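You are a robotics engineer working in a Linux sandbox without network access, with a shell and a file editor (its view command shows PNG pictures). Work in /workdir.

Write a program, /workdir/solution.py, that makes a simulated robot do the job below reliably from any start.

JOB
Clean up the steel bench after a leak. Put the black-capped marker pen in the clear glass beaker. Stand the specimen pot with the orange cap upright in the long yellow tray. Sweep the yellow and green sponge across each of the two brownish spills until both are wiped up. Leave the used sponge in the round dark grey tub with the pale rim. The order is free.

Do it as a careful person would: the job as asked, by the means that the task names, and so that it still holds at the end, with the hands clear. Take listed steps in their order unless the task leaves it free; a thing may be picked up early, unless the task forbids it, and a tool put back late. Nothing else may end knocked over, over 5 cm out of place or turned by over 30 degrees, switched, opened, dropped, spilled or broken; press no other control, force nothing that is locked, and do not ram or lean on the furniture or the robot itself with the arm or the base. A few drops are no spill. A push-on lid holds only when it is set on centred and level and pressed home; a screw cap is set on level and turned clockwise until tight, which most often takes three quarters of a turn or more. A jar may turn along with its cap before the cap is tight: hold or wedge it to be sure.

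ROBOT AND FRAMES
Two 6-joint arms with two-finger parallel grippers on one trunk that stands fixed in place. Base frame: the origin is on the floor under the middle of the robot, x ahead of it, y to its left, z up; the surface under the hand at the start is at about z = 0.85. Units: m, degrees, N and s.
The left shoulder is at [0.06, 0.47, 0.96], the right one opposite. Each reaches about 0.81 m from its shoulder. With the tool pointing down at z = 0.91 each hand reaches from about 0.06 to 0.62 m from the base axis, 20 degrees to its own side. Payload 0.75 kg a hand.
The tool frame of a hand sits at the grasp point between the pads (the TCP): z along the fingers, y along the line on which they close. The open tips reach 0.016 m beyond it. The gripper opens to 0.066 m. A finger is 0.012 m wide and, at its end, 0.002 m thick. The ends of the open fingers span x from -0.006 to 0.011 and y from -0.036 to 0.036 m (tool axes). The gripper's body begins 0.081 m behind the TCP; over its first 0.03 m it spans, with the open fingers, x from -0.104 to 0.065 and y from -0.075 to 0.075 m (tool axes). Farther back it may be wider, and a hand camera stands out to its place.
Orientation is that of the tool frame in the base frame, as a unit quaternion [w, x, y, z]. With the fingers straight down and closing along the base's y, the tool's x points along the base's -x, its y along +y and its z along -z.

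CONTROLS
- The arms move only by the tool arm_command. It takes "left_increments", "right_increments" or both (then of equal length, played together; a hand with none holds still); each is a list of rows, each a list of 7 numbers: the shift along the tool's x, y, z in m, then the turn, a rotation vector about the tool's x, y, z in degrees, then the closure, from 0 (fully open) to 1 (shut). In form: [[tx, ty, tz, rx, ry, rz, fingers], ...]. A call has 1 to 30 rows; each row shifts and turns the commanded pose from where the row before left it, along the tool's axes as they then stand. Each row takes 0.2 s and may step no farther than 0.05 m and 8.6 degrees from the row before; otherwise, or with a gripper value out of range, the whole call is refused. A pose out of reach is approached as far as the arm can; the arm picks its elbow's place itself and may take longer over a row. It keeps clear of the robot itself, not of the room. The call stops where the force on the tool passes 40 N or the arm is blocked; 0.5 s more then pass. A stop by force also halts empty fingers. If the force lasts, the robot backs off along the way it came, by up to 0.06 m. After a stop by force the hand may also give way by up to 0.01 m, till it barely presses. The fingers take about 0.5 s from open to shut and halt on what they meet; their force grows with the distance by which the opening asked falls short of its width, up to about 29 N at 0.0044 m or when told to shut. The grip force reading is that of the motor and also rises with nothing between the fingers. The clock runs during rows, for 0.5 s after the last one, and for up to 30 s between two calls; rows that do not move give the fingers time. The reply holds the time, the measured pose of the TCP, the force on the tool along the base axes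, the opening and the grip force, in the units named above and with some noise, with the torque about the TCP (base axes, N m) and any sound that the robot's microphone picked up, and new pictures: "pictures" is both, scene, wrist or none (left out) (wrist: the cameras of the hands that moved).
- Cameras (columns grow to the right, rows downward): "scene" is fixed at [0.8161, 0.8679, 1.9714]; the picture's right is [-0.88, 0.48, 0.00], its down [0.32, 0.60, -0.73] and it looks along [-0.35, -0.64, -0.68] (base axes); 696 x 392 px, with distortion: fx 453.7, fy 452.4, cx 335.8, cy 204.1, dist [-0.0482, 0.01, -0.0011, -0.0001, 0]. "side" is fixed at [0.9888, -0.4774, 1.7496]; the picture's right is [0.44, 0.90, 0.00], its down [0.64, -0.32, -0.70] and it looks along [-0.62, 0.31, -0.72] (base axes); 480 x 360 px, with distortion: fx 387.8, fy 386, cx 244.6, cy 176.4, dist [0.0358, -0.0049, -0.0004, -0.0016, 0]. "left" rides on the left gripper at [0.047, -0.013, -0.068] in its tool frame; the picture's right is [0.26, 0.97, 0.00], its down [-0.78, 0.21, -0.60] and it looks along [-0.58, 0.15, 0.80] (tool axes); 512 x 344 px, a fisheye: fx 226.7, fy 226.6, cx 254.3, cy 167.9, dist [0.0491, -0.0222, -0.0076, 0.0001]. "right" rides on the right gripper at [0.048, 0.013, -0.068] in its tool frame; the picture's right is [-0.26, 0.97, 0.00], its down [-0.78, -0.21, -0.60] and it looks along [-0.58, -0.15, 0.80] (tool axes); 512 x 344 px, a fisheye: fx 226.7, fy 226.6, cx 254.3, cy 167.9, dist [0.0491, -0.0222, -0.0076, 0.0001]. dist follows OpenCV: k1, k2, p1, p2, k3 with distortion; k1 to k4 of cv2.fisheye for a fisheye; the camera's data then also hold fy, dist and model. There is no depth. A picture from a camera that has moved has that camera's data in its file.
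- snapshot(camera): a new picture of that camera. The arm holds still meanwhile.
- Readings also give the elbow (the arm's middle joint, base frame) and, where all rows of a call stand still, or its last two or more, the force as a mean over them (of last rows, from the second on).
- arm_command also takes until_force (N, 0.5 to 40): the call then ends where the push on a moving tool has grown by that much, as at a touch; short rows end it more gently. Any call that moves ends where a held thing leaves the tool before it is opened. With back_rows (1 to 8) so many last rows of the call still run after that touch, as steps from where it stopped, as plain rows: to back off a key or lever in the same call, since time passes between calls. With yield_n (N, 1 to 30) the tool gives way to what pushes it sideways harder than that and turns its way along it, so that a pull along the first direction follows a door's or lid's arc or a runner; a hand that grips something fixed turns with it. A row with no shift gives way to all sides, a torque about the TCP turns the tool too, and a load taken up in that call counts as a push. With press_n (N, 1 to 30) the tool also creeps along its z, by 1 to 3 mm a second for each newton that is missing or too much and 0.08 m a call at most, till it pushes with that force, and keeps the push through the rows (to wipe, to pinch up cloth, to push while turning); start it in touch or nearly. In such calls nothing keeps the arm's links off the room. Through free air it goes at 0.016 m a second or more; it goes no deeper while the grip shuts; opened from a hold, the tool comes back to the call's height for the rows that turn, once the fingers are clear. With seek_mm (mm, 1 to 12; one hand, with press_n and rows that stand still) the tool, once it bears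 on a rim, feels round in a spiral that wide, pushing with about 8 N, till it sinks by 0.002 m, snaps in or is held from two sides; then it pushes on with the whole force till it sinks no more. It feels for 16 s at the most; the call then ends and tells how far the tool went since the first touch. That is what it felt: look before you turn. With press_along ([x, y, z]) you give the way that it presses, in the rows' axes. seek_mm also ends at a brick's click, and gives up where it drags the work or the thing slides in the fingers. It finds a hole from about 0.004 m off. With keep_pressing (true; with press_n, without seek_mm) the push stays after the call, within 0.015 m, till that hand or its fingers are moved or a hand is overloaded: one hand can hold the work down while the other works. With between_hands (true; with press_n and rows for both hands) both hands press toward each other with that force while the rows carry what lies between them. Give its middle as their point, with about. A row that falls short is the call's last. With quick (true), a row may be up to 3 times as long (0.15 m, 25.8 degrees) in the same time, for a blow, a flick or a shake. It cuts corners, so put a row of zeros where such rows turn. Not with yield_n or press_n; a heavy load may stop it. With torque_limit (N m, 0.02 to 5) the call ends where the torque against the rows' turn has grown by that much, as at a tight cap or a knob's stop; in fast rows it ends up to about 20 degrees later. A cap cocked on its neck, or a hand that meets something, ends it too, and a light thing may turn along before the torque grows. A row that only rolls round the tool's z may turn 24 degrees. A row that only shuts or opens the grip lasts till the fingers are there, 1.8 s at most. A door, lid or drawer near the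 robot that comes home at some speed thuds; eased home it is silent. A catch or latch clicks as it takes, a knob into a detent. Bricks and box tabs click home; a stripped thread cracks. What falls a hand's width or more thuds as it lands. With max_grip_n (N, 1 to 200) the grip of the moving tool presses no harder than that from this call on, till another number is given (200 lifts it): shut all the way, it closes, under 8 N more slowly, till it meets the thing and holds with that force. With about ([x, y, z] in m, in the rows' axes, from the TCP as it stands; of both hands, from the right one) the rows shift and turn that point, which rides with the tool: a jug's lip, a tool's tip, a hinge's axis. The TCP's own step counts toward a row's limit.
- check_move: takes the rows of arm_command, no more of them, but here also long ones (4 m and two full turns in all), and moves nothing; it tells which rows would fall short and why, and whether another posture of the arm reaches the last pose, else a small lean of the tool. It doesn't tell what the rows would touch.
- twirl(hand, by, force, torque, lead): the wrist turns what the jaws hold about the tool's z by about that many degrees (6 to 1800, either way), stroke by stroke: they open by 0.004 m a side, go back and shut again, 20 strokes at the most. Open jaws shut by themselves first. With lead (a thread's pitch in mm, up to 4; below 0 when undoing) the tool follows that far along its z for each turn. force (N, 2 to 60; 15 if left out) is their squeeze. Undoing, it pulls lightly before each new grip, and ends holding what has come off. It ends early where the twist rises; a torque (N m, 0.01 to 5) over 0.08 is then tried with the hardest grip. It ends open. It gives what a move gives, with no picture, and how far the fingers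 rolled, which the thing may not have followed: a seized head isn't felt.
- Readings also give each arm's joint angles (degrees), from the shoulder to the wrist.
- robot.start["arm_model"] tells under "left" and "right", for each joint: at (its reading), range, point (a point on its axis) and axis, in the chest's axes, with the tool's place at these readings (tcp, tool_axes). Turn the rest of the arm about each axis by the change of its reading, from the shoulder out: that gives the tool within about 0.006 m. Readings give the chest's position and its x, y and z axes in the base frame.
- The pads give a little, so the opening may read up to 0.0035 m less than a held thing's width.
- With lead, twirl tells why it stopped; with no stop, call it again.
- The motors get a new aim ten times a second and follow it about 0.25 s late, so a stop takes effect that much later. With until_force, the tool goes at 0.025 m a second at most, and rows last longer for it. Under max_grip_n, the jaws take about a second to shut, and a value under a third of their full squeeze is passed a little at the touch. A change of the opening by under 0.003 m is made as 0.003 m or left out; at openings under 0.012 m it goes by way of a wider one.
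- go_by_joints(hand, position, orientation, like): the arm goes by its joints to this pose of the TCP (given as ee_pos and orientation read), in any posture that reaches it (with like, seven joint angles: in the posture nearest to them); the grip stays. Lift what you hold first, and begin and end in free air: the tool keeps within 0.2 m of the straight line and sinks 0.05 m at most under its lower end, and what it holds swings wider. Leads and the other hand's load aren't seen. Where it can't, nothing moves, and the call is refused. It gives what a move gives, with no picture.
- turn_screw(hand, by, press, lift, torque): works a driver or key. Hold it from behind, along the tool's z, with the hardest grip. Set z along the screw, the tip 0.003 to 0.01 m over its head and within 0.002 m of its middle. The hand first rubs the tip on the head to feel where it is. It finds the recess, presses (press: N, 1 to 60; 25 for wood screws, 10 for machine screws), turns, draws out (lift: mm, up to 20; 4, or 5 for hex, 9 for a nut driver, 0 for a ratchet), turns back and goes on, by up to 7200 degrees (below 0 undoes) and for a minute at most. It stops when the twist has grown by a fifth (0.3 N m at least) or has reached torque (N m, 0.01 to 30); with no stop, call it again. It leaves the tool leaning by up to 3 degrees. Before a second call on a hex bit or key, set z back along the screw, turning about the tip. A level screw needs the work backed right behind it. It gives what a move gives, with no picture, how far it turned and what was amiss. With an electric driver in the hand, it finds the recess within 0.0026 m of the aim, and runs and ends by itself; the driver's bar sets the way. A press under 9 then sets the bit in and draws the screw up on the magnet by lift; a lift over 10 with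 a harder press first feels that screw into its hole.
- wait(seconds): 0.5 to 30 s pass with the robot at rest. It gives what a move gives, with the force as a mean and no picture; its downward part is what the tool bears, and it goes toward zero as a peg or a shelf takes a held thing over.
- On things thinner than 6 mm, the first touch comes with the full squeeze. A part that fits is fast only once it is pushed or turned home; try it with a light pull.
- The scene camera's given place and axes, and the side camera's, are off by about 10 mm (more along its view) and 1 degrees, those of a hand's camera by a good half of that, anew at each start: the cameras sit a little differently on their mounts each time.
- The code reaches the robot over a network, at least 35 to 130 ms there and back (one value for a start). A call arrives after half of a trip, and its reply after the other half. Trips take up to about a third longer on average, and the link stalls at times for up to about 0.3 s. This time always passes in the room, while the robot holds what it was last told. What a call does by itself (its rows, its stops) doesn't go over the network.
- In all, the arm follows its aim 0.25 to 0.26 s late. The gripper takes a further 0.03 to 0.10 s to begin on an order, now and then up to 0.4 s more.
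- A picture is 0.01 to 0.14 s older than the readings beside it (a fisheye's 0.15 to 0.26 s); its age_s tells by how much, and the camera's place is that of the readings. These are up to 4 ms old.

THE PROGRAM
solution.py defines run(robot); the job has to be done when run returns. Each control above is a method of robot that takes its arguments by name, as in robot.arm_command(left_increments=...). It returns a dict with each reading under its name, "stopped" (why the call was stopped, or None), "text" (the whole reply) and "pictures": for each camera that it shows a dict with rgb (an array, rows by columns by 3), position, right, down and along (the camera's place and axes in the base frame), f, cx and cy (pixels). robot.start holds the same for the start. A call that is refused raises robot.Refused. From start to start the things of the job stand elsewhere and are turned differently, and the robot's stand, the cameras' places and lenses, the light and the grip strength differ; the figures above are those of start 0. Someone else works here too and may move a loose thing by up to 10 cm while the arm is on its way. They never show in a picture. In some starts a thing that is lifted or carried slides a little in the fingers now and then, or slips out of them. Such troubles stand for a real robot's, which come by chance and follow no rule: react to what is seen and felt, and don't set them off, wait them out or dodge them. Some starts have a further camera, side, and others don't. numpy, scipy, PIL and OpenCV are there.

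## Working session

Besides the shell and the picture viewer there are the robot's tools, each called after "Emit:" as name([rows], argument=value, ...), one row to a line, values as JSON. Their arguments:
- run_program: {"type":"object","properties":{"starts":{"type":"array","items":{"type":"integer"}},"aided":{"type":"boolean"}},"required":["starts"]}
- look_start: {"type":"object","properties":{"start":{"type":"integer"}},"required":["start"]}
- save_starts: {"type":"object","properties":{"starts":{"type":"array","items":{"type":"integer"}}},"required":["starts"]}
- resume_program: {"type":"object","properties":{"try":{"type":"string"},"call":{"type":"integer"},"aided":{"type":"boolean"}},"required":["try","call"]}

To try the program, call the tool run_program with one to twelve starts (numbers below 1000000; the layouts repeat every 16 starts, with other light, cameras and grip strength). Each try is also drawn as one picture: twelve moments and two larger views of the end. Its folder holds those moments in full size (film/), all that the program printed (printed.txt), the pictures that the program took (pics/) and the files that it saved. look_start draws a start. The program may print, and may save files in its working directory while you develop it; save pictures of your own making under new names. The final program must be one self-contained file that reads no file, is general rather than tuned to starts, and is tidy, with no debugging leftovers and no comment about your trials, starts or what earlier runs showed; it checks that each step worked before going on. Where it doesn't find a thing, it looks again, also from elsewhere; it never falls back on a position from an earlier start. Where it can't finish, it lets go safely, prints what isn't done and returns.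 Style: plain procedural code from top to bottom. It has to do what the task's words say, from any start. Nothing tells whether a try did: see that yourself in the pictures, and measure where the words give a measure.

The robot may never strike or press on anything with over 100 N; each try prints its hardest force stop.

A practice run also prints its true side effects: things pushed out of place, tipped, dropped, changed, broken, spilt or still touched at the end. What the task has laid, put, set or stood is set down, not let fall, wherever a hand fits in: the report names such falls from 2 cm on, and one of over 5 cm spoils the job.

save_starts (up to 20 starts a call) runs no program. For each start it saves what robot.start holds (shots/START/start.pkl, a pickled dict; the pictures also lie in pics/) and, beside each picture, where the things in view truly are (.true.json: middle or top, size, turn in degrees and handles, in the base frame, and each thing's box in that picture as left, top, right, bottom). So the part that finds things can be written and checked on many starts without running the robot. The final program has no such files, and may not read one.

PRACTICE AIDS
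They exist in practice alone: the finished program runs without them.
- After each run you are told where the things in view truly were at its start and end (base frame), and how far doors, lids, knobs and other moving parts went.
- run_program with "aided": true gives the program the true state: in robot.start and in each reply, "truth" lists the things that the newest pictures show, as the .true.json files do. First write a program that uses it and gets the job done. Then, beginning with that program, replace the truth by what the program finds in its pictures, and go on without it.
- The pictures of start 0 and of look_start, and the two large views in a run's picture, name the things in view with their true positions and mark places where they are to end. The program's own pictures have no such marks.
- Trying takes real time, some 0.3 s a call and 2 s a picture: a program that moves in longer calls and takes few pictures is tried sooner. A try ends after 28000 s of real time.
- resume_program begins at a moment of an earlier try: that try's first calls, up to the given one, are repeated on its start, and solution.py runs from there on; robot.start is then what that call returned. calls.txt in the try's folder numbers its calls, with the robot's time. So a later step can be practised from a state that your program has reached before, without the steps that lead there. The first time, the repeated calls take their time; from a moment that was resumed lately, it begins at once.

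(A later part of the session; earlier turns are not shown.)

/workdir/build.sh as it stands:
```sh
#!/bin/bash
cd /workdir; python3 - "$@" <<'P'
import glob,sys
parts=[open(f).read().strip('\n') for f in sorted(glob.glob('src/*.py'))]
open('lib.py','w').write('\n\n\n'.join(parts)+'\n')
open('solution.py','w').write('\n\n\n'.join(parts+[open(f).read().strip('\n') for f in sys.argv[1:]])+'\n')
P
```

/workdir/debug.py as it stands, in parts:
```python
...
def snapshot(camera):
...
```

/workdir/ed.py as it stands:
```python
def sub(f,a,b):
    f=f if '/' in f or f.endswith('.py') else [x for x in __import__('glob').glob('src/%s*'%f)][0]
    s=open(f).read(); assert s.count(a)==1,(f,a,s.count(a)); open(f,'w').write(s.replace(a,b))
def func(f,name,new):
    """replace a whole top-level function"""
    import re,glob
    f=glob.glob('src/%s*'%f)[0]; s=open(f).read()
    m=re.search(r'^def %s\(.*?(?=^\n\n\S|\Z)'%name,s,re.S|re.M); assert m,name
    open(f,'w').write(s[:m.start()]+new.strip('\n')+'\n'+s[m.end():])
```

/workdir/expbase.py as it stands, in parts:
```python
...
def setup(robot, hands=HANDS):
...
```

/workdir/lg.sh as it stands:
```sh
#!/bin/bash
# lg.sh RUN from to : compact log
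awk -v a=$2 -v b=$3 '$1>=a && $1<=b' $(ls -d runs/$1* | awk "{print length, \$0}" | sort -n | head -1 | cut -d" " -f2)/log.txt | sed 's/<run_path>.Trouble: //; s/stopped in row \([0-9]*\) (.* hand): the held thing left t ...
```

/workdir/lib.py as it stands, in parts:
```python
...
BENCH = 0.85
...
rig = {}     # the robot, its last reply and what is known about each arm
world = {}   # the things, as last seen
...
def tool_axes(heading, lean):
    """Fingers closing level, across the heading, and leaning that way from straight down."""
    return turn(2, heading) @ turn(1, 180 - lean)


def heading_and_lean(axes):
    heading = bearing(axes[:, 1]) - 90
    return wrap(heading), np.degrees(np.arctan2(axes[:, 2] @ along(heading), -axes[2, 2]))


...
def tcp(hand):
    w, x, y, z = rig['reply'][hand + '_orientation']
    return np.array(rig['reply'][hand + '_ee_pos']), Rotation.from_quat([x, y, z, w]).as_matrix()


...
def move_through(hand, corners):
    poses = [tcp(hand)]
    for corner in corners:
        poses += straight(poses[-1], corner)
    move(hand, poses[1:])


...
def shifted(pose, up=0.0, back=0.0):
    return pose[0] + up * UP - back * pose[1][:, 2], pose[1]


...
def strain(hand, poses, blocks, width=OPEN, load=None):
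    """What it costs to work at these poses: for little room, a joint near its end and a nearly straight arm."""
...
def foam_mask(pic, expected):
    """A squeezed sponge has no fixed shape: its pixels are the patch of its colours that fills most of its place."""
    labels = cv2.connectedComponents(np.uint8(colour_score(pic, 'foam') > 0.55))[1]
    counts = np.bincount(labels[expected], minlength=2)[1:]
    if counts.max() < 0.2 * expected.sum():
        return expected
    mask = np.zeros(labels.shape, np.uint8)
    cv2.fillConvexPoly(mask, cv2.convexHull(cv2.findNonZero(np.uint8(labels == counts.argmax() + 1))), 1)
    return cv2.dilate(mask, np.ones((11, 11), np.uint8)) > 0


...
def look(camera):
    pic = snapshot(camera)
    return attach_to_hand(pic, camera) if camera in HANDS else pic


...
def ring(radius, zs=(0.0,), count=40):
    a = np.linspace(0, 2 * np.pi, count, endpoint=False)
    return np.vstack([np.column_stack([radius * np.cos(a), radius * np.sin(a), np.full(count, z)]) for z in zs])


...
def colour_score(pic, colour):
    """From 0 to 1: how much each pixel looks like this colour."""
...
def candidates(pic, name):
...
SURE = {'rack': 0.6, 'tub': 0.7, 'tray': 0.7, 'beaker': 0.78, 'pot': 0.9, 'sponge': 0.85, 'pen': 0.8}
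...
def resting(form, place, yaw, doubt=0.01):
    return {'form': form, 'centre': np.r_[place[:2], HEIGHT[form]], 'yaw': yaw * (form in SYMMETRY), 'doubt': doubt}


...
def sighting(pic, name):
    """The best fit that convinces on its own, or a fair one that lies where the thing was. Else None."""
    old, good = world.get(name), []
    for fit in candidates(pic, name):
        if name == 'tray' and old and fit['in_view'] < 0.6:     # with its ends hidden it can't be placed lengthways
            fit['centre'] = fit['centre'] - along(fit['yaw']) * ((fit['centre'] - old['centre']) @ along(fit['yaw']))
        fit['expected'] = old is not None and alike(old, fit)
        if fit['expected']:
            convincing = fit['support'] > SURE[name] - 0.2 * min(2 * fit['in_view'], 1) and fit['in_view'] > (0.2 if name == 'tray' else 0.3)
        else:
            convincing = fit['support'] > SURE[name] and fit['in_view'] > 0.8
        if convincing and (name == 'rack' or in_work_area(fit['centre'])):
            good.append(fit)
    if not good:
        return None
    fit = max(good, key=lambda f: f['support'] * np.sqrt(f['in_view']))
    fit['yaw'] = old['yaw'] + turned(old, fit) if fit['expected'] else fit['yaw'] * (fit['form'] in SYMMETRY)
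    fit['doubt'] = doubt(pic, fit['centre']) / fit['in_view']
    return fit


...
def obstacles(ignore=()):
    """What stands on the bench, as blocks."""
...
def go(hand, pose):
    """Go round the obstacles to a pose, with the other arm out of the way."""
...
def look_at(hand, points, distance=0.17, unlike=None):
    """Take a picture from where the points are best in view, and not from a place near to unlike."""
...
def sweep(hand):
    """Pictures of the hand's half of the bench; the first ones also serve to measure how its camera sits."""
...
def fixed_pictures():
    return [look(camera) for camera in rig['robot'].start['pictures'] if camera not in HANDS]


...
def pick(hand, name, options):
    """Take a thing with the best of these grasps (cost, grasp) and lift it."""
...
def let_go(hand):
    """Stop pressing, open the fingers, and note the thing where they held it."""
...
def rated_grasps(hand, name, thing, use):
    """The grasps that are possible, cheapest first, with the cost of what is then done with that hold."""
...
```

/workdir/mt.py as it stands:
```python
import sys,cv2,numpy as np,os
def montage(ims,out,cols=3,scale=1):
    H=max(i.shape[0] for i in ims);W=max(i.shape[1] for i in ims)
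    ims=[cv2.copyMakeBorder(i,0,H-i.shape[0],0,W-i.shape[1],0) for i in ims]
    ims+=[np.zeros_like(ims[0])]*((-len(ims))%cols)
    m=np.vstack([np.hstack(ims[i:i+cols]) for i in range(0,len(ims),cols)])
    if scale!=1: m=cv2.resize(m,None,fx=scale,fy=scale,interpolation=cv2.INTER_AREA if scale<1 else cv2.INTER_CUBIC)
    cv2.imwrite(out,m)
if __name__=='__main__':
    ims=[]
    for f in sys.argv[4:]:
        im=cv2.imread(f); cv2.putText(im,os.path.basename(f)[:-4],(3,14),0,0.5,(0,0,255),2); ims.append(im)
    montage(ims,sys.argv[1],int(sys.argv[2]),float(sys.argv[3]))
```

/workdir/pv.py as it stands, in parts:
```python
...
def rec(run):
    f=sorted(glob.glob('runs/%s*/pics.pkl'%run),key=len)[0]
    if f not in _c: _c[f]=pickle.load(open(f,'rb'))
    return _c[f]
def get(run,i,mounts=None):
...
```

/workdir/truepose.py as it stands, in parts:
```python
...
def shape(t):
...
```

View /workdir/runs/023_start4/film.png

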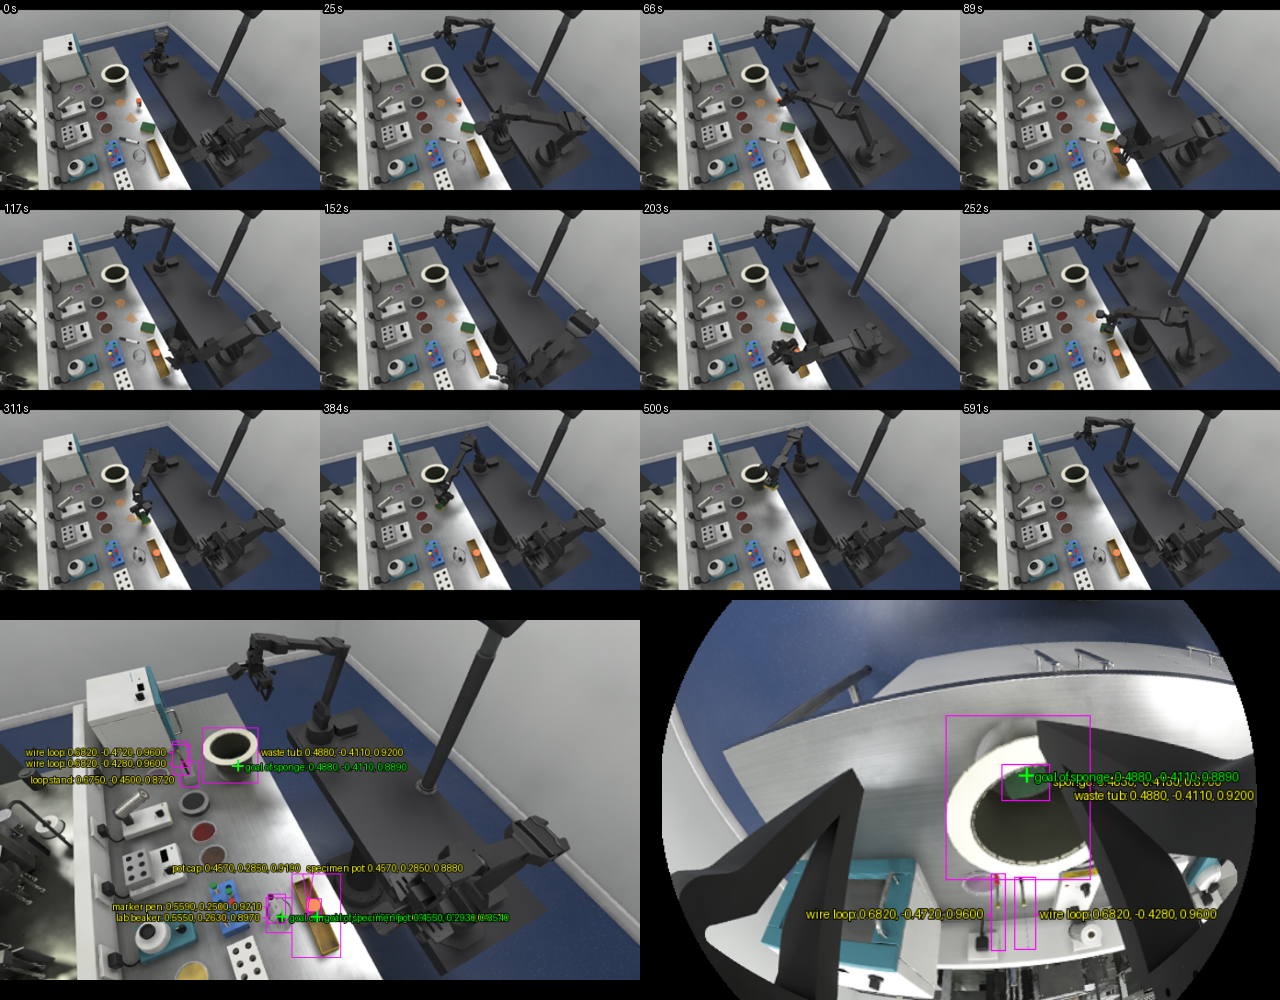

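```bash
cd /workdir; cat > fin.py <<'E'
"""fin.py RUN... : first and last moment of each try, cropped to the bench"""
import sys,glob,cv2,numpy as np
rows=[]
for r in sys.argv[1:]:
    for d in sorted(glob.glob('runs/%s*'%r)):
        fs=sorted(glob.glob(d+'/film/*.png'))
        ims=[cv2.imread(f) for f in (fs[0],fs[-1])]
        h,w=ims[0].shape[:2]
        ims=[cv2.resize(i[int(h*0.26):int(h*0.98),int(w*0.28):int(w*0.62)],None,fx=1.0*700/w*1.05,fy=1.0*700/w*1.05,interpolation=cv2.INTER_CUBIC) for i in ims]
        im=np.hstack(ims); cv2.putText(im,d[5:],(3,14),0,0.5,(0,0,255),2); rows.append(im)
while len(rows)%min(4,len(rows)): rows.append(rows[0]*0)
n=min(4,len(rows))
cv2.imwrite('v/a.png',np.vstack([np.hstack(rows[i:i+n]) for i in range(0,len(rows),n)]))
E
python3 fin.py 023 022_start0 022_start3 022_start5 022_start7; cp v/a.png v/b.png; ./lg.sh 023_start4 500 570; python3 -c "
import cv2;print(cv2.imread('runs/023_start4/film/00_0s.png').shape)"
```

```text
 501.4 chose None cost 13.9
 502.5 go right [0.397,-0.254,0.994] hl [-63,15] (p47)
 504.0 chose None cost 9.4
 505.1 remains 0 (p48)
 505.1 END wipe_spills True cpu 9 real 1469
 505.1 STEP leave_sponge_in_tub
 505.1 go right [0.481,-0.417,1.08] hl [0,0]
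 509.2 chose 0 cost 0.1
 509.2 go right [0.484,-0.337,1.080] hl [0,0]
 510.7 chose None cost 10.6
 511.8 update tub None tcp [0.485,-0.337,1.081] hl [0,0] (p49)
 511.8 TROUBLE the tub is not where it was
 511.8 FIND tub
 511.8 go right [0.486,-0.516,1.09] hl [7,0]
 514.1 chose None cost 11.8
 515.2 go right [0.374,-0.429,1.09] hl [-83,0] (p50)
 519.1 chose None cost 12.7
 522.7 agree tub [0.499,-0.427,0.99] yaw 0 0.3s (p53)
 522.7 go right [0.507,-0.427,1.08] hl [0,0]
 526.6 chose 0 cost 0.1
 526.6 go right [0.467,-0.468,1.078] hl [-0,0]
 527.7 chose None cost 11.7
 528.8 update tub [0.493,-0.4,0.991] yaw 0 sup 0.72 view 0.31 tcp [0.467,-0.469,1.079] hl [-0,-0] (p54)
 528.8 go right [0.501,-0.4,1.081] hl [0,0]
 531.4 update tub None tcp [0.501,-0.401,1.079] hl [0,0] (p55)
 534.5 update tub None tcp [0.500,-0.400,1.049] hl [-0,0] (p56)
 534.5 TROUBLE the tub is not where it was
 536.6 FIND tub
 536.6 go right [0.509,-0.498,1.09] hl [9,0]
 538.0 chose None cost 11.9
 539.1 go right [0.394,-0.416,1.09] hl [-81,0] (p57)
 543.0 chose None cost 12.7
 546.6 agree tub [0.499,-0.428,0.99] yaw 0 0.4s (p60)
 546.6 go right [0.507,-0.428,1.08] hl [0,0]
 550.6 chose 0 cost 0.1
 550.6 go right [0.426,-0.507,1.078] hl [-0,30]
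 552.5 chose None cost 12.1
 553.6 update tub [0.489,-0.410,1.004] yaw 0 sup 0.82 view 0.41 tcp [0.426,-0.508,1.080] hl [-0,30] (p61)
 553.6 go right [0.497,-0.410,1.094] hl [0,0]
 556.8 update tub None tcp [0.499,-0.410,1.091] hl [0,-0] (p62)
 560.1 update tub None tcp [0.497,-0.410,1.064] hl [0,0] (p63)
 567.8 lower False at [0.497,-0.410,0.930] goal [0.497,-0.410,0.934] F [-9.2,0.3,1]
 570.0 fingers right (0.066,) 0.065 0.0
(400, 640, 3)
```

View /workdir/v/b.png

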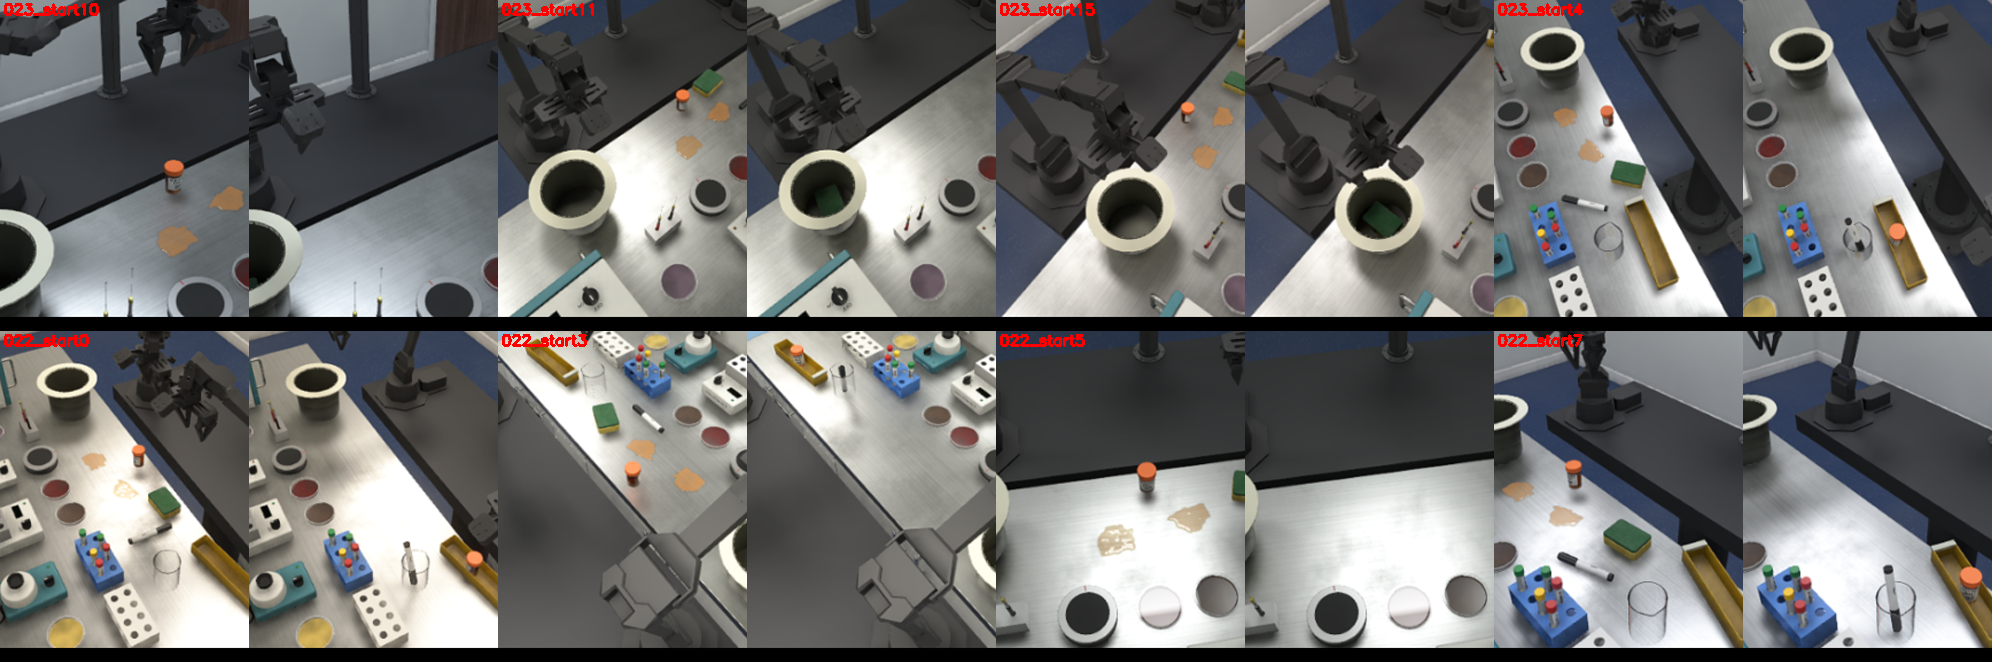

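```bash
cd /workdir; python3 pv.py c3 023_start4 49 50 54 55 56 61; ./lg.sh 023_start11 404 440
```

```text
 404.2 remains 0 (p49)
 404.2 END wipe_spills True cpu 6 real 1119
 404.2 STEP leave_sponge_in_tub
 404.2 go right [0.345,-0.521,1.08] hl [-15,0]
 410.0 chose 345 cost 0.1
 410.0 go right [0.365,-0.445,1.132] hl [-15,-0]
 411.5 chose None cost 10.4
 412.6 update tub [0.338,-0.519,0.984] yaw 0 sup 0.67 view 0.54 tcp [0.366,-0.445,1.130] hl [-15,0] (p50)
 412.6 go right [0.346,-0.521,1.074] hl [-15,0]
 415.6 update tub None tcp [0.345,-0.523,1.076] hl [-15,-0] (p51)
 418.9 update tub [0.338,-0.527,0.997] yaw 0 sup 0.72 view 0.54 tcp [0.345,-0.521,1.044] hl [-15,0] (p52)
 421.1 update tub None tcp [0.346,-0.529,1.056] hl [-15,0] (p53)
 429.1 lower False at [0.345,-0.528,0.925] goal [0.345,-0.529,0.927] F [-11.9,1.6,-1.1]
 431.4 fingers right (0.066,) 0.066 0.1
 433.6 clings False (p54)
 436.4 update tub [0.344,-0.523,0.989] yaw 0 sup 0.89 view 0.76 tcp [0.342,-0.527,1.093] hl [-15,0] (p55)
 436.4 confirmed tub True
 436.4 END leave_sponge_in_tub True cpu 1 real 1210
 436.4 STEP stand_pot_in_tray
 437.9 update tray [0.291,0.404,0.881] yaw 89 sup 0.81 view 0.71 tcp [0.319,0.477,1.151] hl [0,2] (p56)
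 437.9 update pot None tcp [0.319,0.477,1.151] hl [0,2]
 437.9 go left [0.291,0.404,1.011] hl [14,0]
 437.9 go right [0.32,-0.47,1.14] hl [0,0]
```

View /workdir/v/a.png

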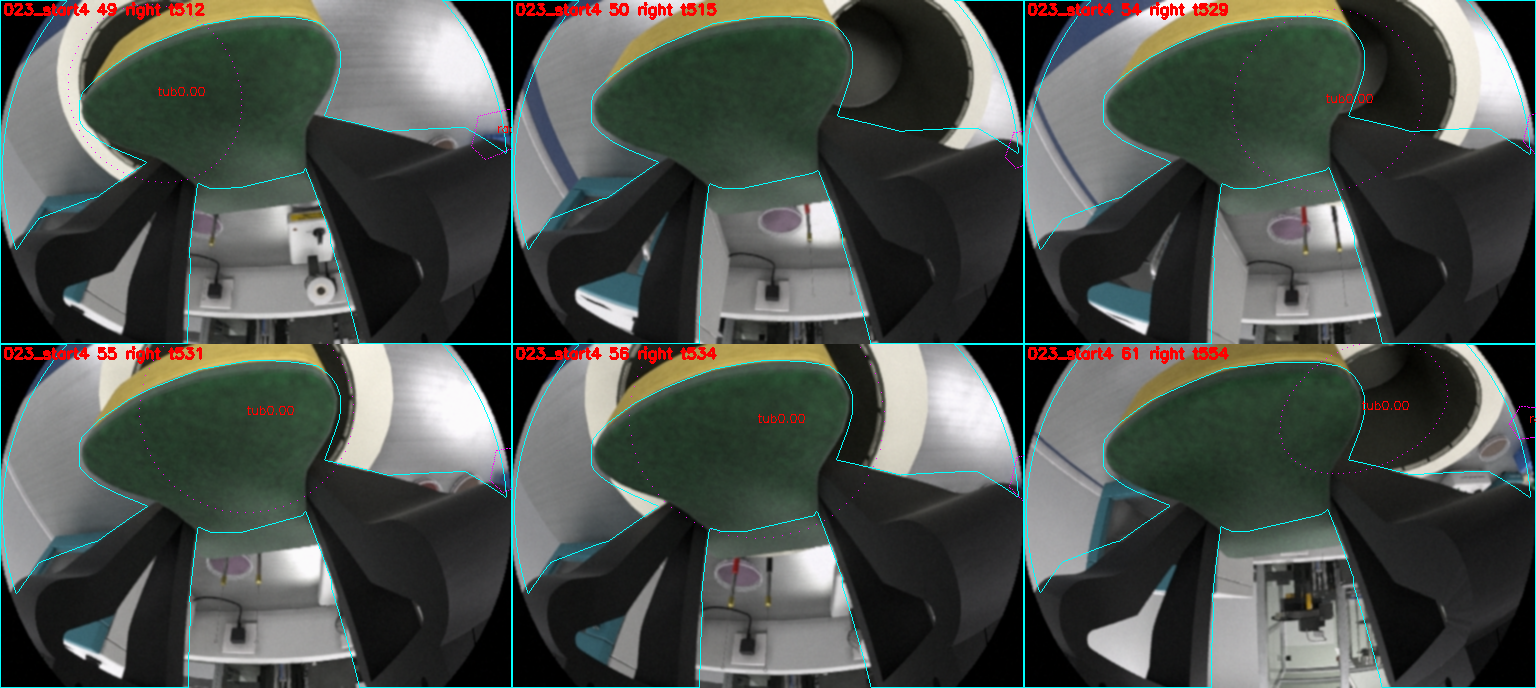

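```bash
cd /workdir; python3 pv.py plain c4 x0.8 023_start4 43 44 46 48 023_start15 31 32 37 41 023_start10 43 44 47 50; ./lg.sh 023_start4 360 500 | grep -v chose | head -30;  ./lg.sh 023_start15 196 450 | grep -v chose | head -40
```

```text
 360.4 remains 0 (p45)
 360.4 WIPE right [0.522,-0.226] 5820
 360.4 go right [0.477,-0.192,0.907] hl [34,28]
 370.9 lower True at [0.478,-0.192,0.873] goal [0.477,-0.192,0.852] F [-11.4,-7.1,7.5]
 376.6 go right [0.526,-0.190,0.907] hl [31,28]
 385.3 lower True at [0.527,-0.191,0.873] goal [0.526,-0.190,0.852] F [2.2,1.4,11.1]
 391.6 go right [0.490,-0.224,0.907] hl [-10,28]
 402.1 lower True at [0.491,-0.224,0.870] goal [0.490,-0.224,0.852] F [2.8,1.3,10.1]
 408.4 go right [0.518,-0.221,0.907] hl [-12,28]
 417.1 lower True at [0.520,-0.222,0.871] goal [0.518,-0.221,0.852] F [2.2,2.3,10]
 424.1 go right [0.555,-0.234,0.907] hl [-15,28]
 434.4 lower True at [0.558,-0.233,0.868] goal [0.555,-0.234,0.852] F [2.8,1.2,11.7]
 443.1 go right [0.489,-0.233,0.907] hl [-51,28]
 454.2 lower True at [0.490,-0.234,0.867] goal [0.489,-0.233,0.852] F [1.8,2.1,12.6]
 459.6 go right [0.522,-0.248,0.907] hl [-54,28]
 469.7 lower True at [0.524,-0.250,0.867] goal [0.522,-0.248,0.852] F [-5.3,-4.5,8.9]
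 476.8 go right [0.554,-0.263,0.907] hl [-57,28]
 487.6 lower True at [0.556,-0.264,0.866] goal [0.554,-0.263,0.852] F [-8.9,-6.4,7.9]
 495.4 route room 0.007 n 12 0.2s
 495.4 go right [0.415,-0.238,0.994] hl [-62,15]
 495.4 route room 0.007 n 12 0.2s
 499.9 go right [0.398,-0.206,0.979] hl [-62,30] (p46)
 196.4 WIPE right [0.369,-0.008] 4948 (p31)
 196.4 go right [0.403,-0.068,0.905] hl [49,20]
 205.8 lower True at [0.405,-0.067,0.874] goal [0.403,-0.068,0.850] F [2,-0.7,7]
 215.8 go right [0.36,0.017,0.905] hl [58,20]
 225.4 lower True at [0.361,0.017,0.872] goal [0.36,0.017,0.850] F [2.3,2.9,11.3]
 231.7 go right [0.377,0.002,0.905] hl [16,20]
 242.0 lower True at [0.379,0.001,0.868] goal [0.377,0.002,0.850] F [2.5,3.5,9.5]
 247.4 go right [0.365,0.029,0.905] hl [19,20]
 257.1 lower True at [0.365,0.029,0.868] goal [0.365,0.029,0.850] F [-4.4,-11.1,7]
 261.7 go right [0.382,-0.007,0.905] hl [95,20]
 272.2 lower True at [0.384,-0.005,0.874] goal [0.382,-0.007,0.850] F [3,1.6,9.4]
 277.6 go right [0.385,0.010,0.905] hl [96,20]
 284.7 lower True at [0.385,0.011,0.874] goal [0.385,0.010,0.850] F [3.3,4.7,9.1]
 289.3 go right [0.409,-0.026,0.905] hl [-28,20]
 304.3 lower True at [0.412,-0.023,0.868] goal [0.409,-0.026,0.850] F [6.5,9.2,9.4]
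 310.4 go right [0.362,-0.108,1] hl [-4,0]
 313.4 go right [0.251,-0.05,0.979] hl [-34,30] (p32)
 316.7 go right [0.362,-0.116,1] hl [-4,0] (p33)
 320.1 go right [0.250,-0.061,0.979] hl [-35,30] (p34)
 323.7 go right [0.361,-0.121,1] hl [-5,0] (p35)
 327.2 remains 0 (p36)
 327.2 WIPE right [0.385,-0.171] 5056
 327.2 go right [0.390,-0.203,0.905] hl [39,20]
 338.6 lower True at [0.392,-0.203,0.869] goal [0.390,-0.203,0.850] F [1.9,2.7,13.9]
 348.3 go right [0.405,-0.16,0.905] hl [42,20] [1 stops]
 357.2 lower True at [0.407,-0.158,0.872] goal [0.405,-0.16,0.850] F [2.6,2.8,10.2]
 365.1 go right [0.398,-0.186,0.905] hl [-0,20]
 376.3 lower True at [0.399,-0.185,0.869] goal [0.398,-0.186,0.850] F [-6.2,-6,9]
 381.5 go right [0.400,-0.163,0.905] hl [2,20]
 391.1 lower True at [0.401,-0.162,0.867] goal [0.400,-0.163,0.850] F [1.6,1.6,14.2]
 395.4 go right [0.407,-0.213,0.905] hl [76,20]
 406.6 lower True at [0.410,-0.212,0.872] goal [0.407,-0.213,0.850] F [2.8,0.4,13.1]
 411.7 go right [0.409,-0.190,0.905] hl [79,20]
 419.6 lower True at [0.409,-0.188,0.873] goal [0.409,-0.190,0.850] F [-7.5,-5.5,6.7]
 424.1 go right [0.453,-0.245,1] hl [42,0]
 427.8 go right [0.312,-0.239,1] hl [-48,0] (p37)
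 433.0 go right [0.452,-0.26,1] hl [41,0] (p38)
 438.1 go right [0.312,-0.253,1] hl [-49,0] (p39)
 443.2 go right [0.480,-0.223,1] hl [71,0] (p40)
 449.4 remains 0 (p41)
```

View /workdir/v/a.png

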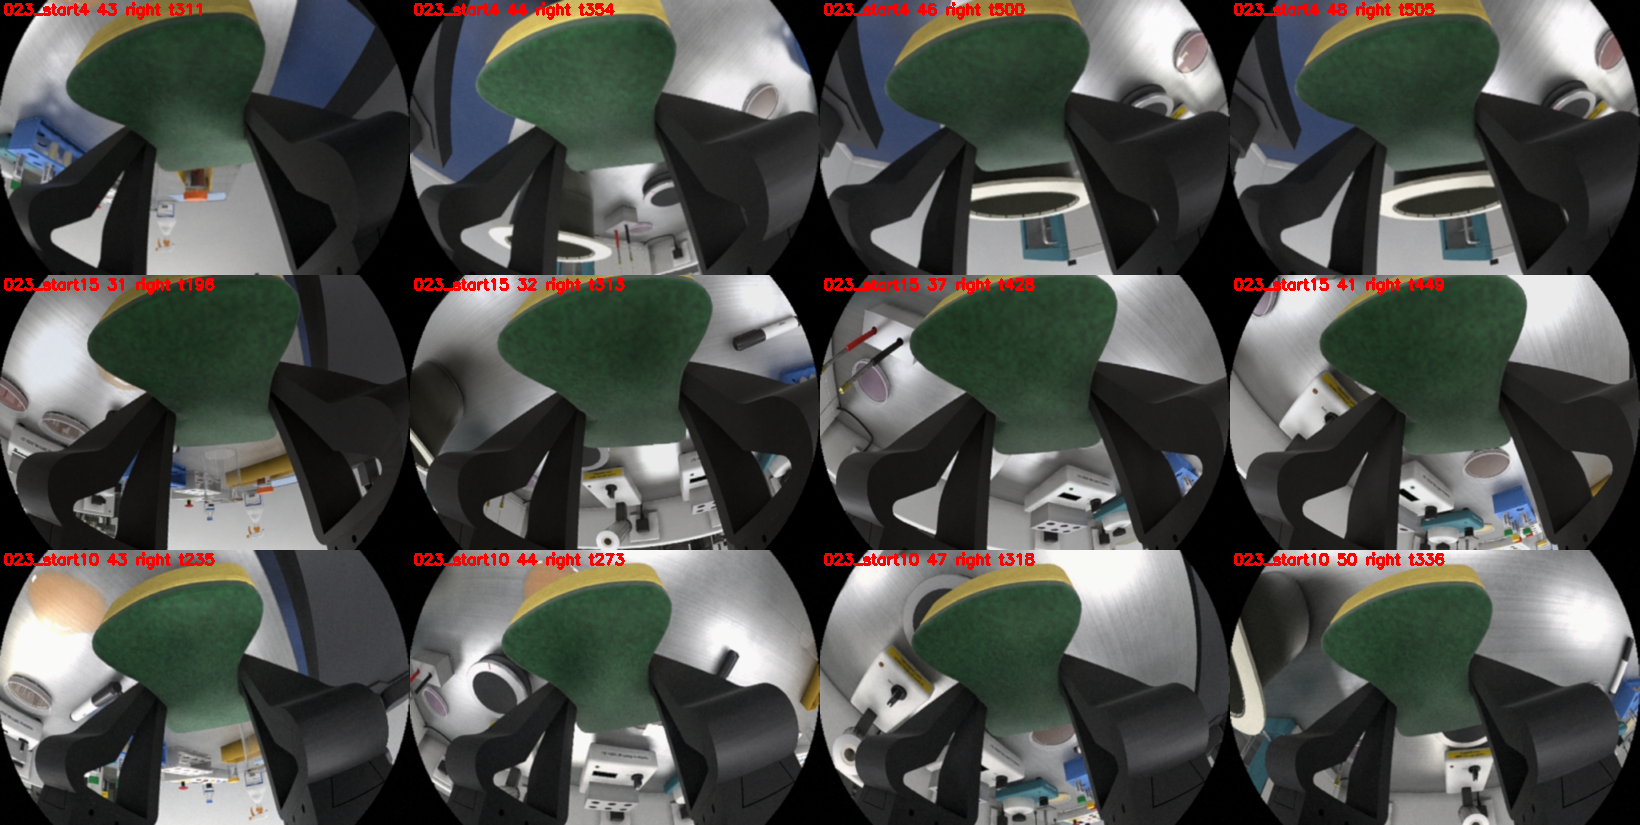

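```bash
cd /workdir; python3 - <<'E'
from ed import *
sub('50',"""    labels = cv2.connectedComponents(np.uint8(colour_score(pic, 'foam') > 0.55))[1]
""","""    foam = cv2.morphologyEx(np.uint8(colour_score(pic, 'foam') > 0.55), cv2.MORPH_CLOSE, np.ones((13, 13), np.uint8))
    labels = cv2.connectedComponents(foam)[1]
""")
sub('70',"""            convincing = fit['support'] > SURE[name] - 0.2 * min(2 * fit['in_view'], 1) and fit['in_view'] > (0.2 if name == 'tray' else 0.3)
""","""            enough = 0.18 if name in ('tray', 'tub') else 0.3
            convincing = fit['support'] > SURE[name] - 0.2 * min(2 * fit['in_view'], 1) and fit['in_view'] > enough
""")
E
./build.sh debug.py; cat > t14.py <<'E'
import numpy as np,lib as S,time,sys
from pv import get
name=sys.argv[1]
for a in sys.argv[2:]:
    if '_' in a: run=a; continue
    p=get(run,int(a)); t=time.time()
    if name not in S.world: print('not in world')
    print(run,a,[(f['form'],f['centre'].round(3).tolist(),round(float(f['support']),2),round(float(f['in_view']),2)) for f in S.candidates(p,name) if f['support']>0.3],bool(S.sighting(p,name)))
E
python3 t14.py tub 023_start4 49 50 51 54 55 56 61 62 63 023_start11 50 51 52 53;  python3 pv.py c4 x0.8 023_start4 49 54 55 56 023_start11 50 51 52 53
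```

```text
023_start4 49 [('tub', [0.471, -0.409, 0.98], 0.94, 0.21)] True
not in world
023_start4 50 [('tub', [0.498, -0.406, 1.002], 0.64, 0.28)] False
not in world
023_start4 51 [('tub', [0.484, -0.405, 0.99], 0.95, 0.28)] False
023_start4 54 [('tub', [0.494, -0.398, 0.99], 0.76, 0.26), ('tub', [0.493, -0.4, 0.991], 0.86, 0.26)] True
023_start4 55 [('tub', [0.484, -0.398, 0.994], 1.0, 0.19)] True
023_start4 56 [] False
023_start4 61 [('tub', [0.49, -0.41, 1.004], 0.71, 0.39), ('tub', [0.49, -0.409, 1.003], 0.81, 0.39)] True
023_start4 62 [('tub', [0.486, -0.397, 0.993], 1.0, 0.2)] True
023_start4 63 [] False
023_start11 50 [('tub', [0.338, -0.52, 0.985], 0.86, 0.46)] True
023_start11 51 [('tub', [0.343, -0.523, 0.995], 1.0, 0.15)] False
023_start11 52 [('tub', [0.339, -0.527, 0.997], 0.97, 0.41)] True
023_start11 53 [('tub', [0.34, -0.527, 0.998], 1.0, 0.24)] True
```

View /workdir/v/a.png

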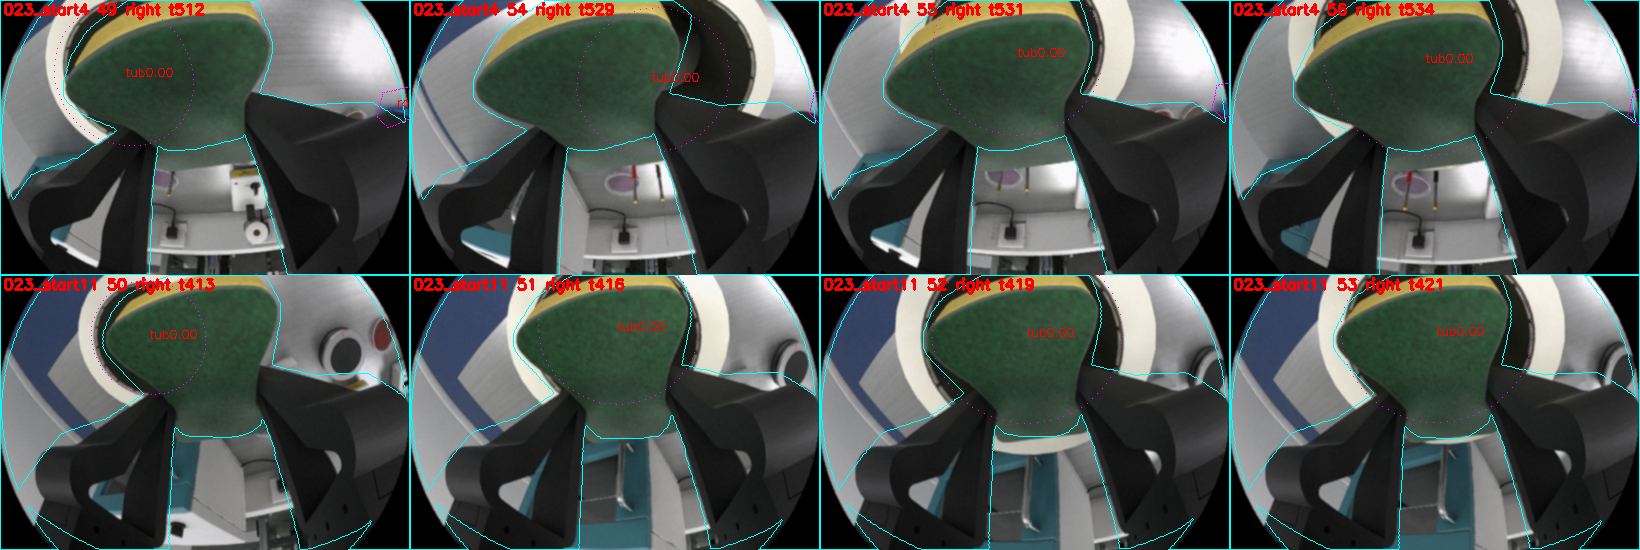

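```bash
cd /workdir; cat expbase.py; cat build.sh; head -8 runs/023_start11/calls.txt | cut -c1-200; grep -n "" runs/023_start11/calls.txt | sed -n '28,50p' | cut -c1-120; cat ev.py | head -60
```

```text
NAMES={'sponge':'sponge','pot':'specimen pot','pen':'marker pen','beaker':'lab beaker','tray':'drip tray','tub':'waste tub'}
def setup(robot, hands=HANDS):
    rig.update(robot=robot, reply=robot.start, shunned=[], chosen=PARK['left'], surveys=0)
    for hand in HANDS:
        rig[hand] = {'lag': np.array([0, -0.3, -0.2, 0, -0.4, 0]), 'closure': 0.0, 'held': None, 'mount': (np.zeros(3), np.eye(3)), 'measured': False}
    world.clear(); world.update(spills=[], wiped=0)
    for t in robot.start['truth'][::-1]: _T[t['name']] = t
    for n, tn in NAMES.items():
        t = _T[tn]; c = t.get('centre') or t['top']
        world[n] = {'form': n, 'centre': np.r_[c[:2], HEIGHT[n]], 'yaw': t.get('yaw', 0.0) * (n in SYMMETRY), 'doubt': 0.01}
    world['rack'] = {'form': 'rack', 'centre': np.r_[world['pot']['centre'][:2] + [0.28, 0.3], 0.9], 'yaw': 90, 'doubt': 0.001}
    world['front'] = world['pot']['centre'][0] + 0.02
    pics = []
    for h in hands:
        SURVEY[h] = SURVEY[h][:3 if h == 'right' else 2]
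        pics += sweep(h)
    agree('sponge', pics)
    world['spills'] = find_spills(pics)
    return pics
def truth(name):
    r = rig['robot'].snapshot(camera='scene')
    return [(t.get('centre'), t.get('yaw')) for t in r['truth'] if t['name'] == NAMES[name]]
def state(h): return 'tcp %s w %.4f g %.1f F %s' % (_r(tcp(h)[0]), opening(h), rig['reply'][h + '_grasp_force'], rig['reply'][h + '_contact_force'])
def run(robot):
    try: experiment(robot)
    finally: pickle.dump(_pics, open('pics.pkl', 'wb'))
def bare(robot):
    rig.update(robot=robot, reply=robot.start, shunned=[], chosen=PARK['left'], surveys=0)
    for hand in HANDS:
        rig[hand] = {'lag': np.array([0, -0.3, -0.2, 0, -0.4, 0]), 'closure': 0.0, 'held': None, 'mount': (np.zeros(3), np.eye(3)), 'measured': False}
    world.clear(); world.update(spills=[], wiped=0)
def corners(h):
    r = rig['robot'].snapshot(camera='scene')
    place, axes = tcp(h)
    heading = heading_and_lean(axes)[0]
    for t in r['truth']:
        if t['name'] == 'sponge':
            c = np.array(t['corners'] + [t['centre']])
            return 'z %.3f top %.3f ' % (t['centre'][2], t['top_z']) + str(np.round(1000 * (c - place) @ turn(2, heading)).astype(int).tolist()).replace(' ', '')
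_wrap('sponge_clings', after=lambda r, t, h: _p('  truly', corners(h)))
#!/bin/bash
cd /workdir; python3 - "$@" <<'P'
import glob,sys
parts=[open(f).read().strip('\n') for f in sorted(glob.glob('src/*.py'))]
open('lib.py','w').write('\n\n\n'.join(parts)+'\n')
open('solution.py','w').write('\n\n\n'.join(parts+[open(f).read().strip('\n') for f in sys.argv[1:]])+'\n')
P
1 3.2 s arm_command
2 4.9 s arm_command
3 6.0 s wait
4 6.2 s snapshot
5 8.7 s arm_command
6 9.8 s wait
7 10.0 s snapshot
8 11.7 s arm_command
28:28 35.4 s snapshot
29:29 36.6 s wait
30:30 36.8 s snapshot
31:31 59.6 s arm_command
32:32 65.1 s arm_command
33:33 66.0 s arm_command
34:34 67.1 s wait
35:35 67.2 s snapshot
36:36 70.1 s arm_command
37:37 70.9 s arm_command
38:38 71.8 s arm_command
39:39 72.6 s arm_command
40:40 73.8 s wait
41:41 73.9 s snapshot
42:42 76.7 s arm_command
43:43 77.6 s arm_command
44:44 78.4 s arm_command
45:45 80.6 s arm_command
46:46 81.8 s arm_command
47:47 83.0 s wait
48:48 83.2 s snapshot
49:49 88.2 s arm_command
50:50 89.7 s arm_command
import pickle,glob,numpy as np,cv2,sys,time
import lib as S
from mt import montage
np.set_printoptions(linewidth=200,suppress=True,precision=3)
NAMES={'sponge':'sponge','pot':'specimen pot','pen':'marker pen','beaker':'lab beaker','tray':'drip tray','tub':'waste tub'}
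def truth_xy(T,n):
    if n=='rack': return np.array(T['specimen pot']['centre'][:2])+[0.28,0.30]
    t=T[NAMES[n]]; return np.array((t.get('centre') or t['top'])[:2])
def load(f,verbose=False):
    st,log,T=pickle.load(open(f,'rb')); out=[]
    for h in S.HANDS:
        S.rig[h]={'mount':(np.zeros(3),np.eye(3)),'held':None}
        rs=[r for r in log if r['hand']==h][:2]; S.rig['reply']=rs[-1]
        sup=S.measure_mount(h,[S.read_picture(st['pictures'][h])]+[S.read_picture(r['pictures'][h]) for r in rs])
        if verbose: print(f,h,'mount',sup,S.rig[h]['mount'][0]*1e3,np.degrees(S.Rotation.from_matrix(S.rig[h]['mount'][1]).as_rotvec()))
    T=dict(T)
    for i,r in enumerate(log):
        h=r['hand']; S.rig['reply']=r; p=S.read_picture(r['pictures'][h])
        if h in S.HANDS: S.attach_to_hand(p,h); p['tcp']=S.tcp(h)
        Ti=dict(T)
        for t in r['truth']:
            if t['name'] in('marker pen','sponge','lab beaker'): Ti[t['name']]=t
        p['tag']=f"{f.split('/')[1][4:]} {i} {r['tag']}"; p['T']=Ti; out.append(p)
    return out
BODY={'sponge':[S.SPONGE_PAD],'pot':[S.POT_CAP],'beaker':[S.BEAKER_RIM],'tray':[S.TRAY],'tub':[S.TUB_MOUTH],'rack':[S.RACK],'sponge on edge':[S.SPONGE_ON_EDGE],'lying pot':[S.rod(0.021,(-0.0065,0.0065)),S.rod(0.017,(-0.0645,-0.0065))]}
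def draw(p,fits,scale=1):
    im=p['rgb'][:,:,::-1].clip(0,255).astype(np.uint8).copy()
    im=cv2.resize(im,None,fx=scale,fy=scale,interpolation=cv2.INTER_CUBIC)
    for c in cv2.findContours(cv2.resize(p['hidden'].astype(np.uint8),None,fx=scale,fy=scale),cv2.RETR_LIST,cv2.CHAIN_APPROX_NONE)[0]: cv2.drawContours(im,[c],0,(255,255,0),1)
    for n,f in fits:
        pts,_=(S.pen_outline if n=='pen' else S.outline_of(*BODY[f.get('form',n)]))((p['at']-f['centre'])@f['axes']); u=(S.project(p,f['centre']+pts@f['axes'].T)+.5)*scale-.5
        for a in u: cv2.circle(im,tuple(a.round().astype(int)),0,(255,0,255),-1 if scale<1.4 else 2)
        cv2.putText(im,f"{n[:3]}{f['support']:.2f}",tuple(u.mean(0).astype(int)),0,0.4,(0,0,255),1)
    cv2.putText(im,p.get('tag',''),(3,14),0,0.5,(0,0,255),2)
    return im
FILES=sorted(glob.glob('runs/00[45]_*/log.pkl'))
```

```bash
cd /workdir; cat > exp.py <<'E'
def pot_truth():
    r = rig['robot'].snapshot(camera='scene')
    return [(t['name'], t.get('centre'), t.get('yaw'), t.get('tilt')) for t in r['truth'] if t['name'] in ('specimen pot', 'pot cap')]
def experiment(robot):
    setup(robot, ['left'])
    h = 'left'
    for tilt in (0, 40, 50):
        pick(h, 'pot', rated_grasps(h, 'pot', world['pot'], lambda h, held: 0))
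        place, axes = tcp(h); heading, lean = heading_and_lean(axes)
        move_through(h, [(place + [0.03, 0.0, 0.0], tool_axes(heading, lean - tilt))])
        let_go(h); rig['reply'] = robot.wait(seconds=3)
        move_through(h, [shifted(tcp(h), up=0.06)])
        t = pot_truth(); print(tilt, t)
        c = [x[1] for x in t if x[0] == 'specimen pot' and x[1][1] < 0.4][0]
        world['pot'] = resting('pot', np.array(c), 0)
        if c[2] < 0.878: break
    point = np.r_[c[:2], BENCH]
    look_at(h, point + ring(0.09, count=12), 0.24)
    look_at(h, point + ring(0.09, count=12), 0.24, tcp(h)[0])
    for hd in (-120, -90, -60, -30, 0):
        for lean, back in ((40, 0.11), (20, 0.07)):
            pose = shifted((np.r_[c[:2], 0.88], tool_axes(hd, lean)), back=back)
            try:
                if strain(h, [pose], obstacles()) < 20: go(h, pose); look(h)
            except Trouble as e: print(e)
    sweep('right'); fixed_pictures()
    print(pot_truth())
E
./build.sh debug.py expbase.py exp.py
```

```text
(no output)
```

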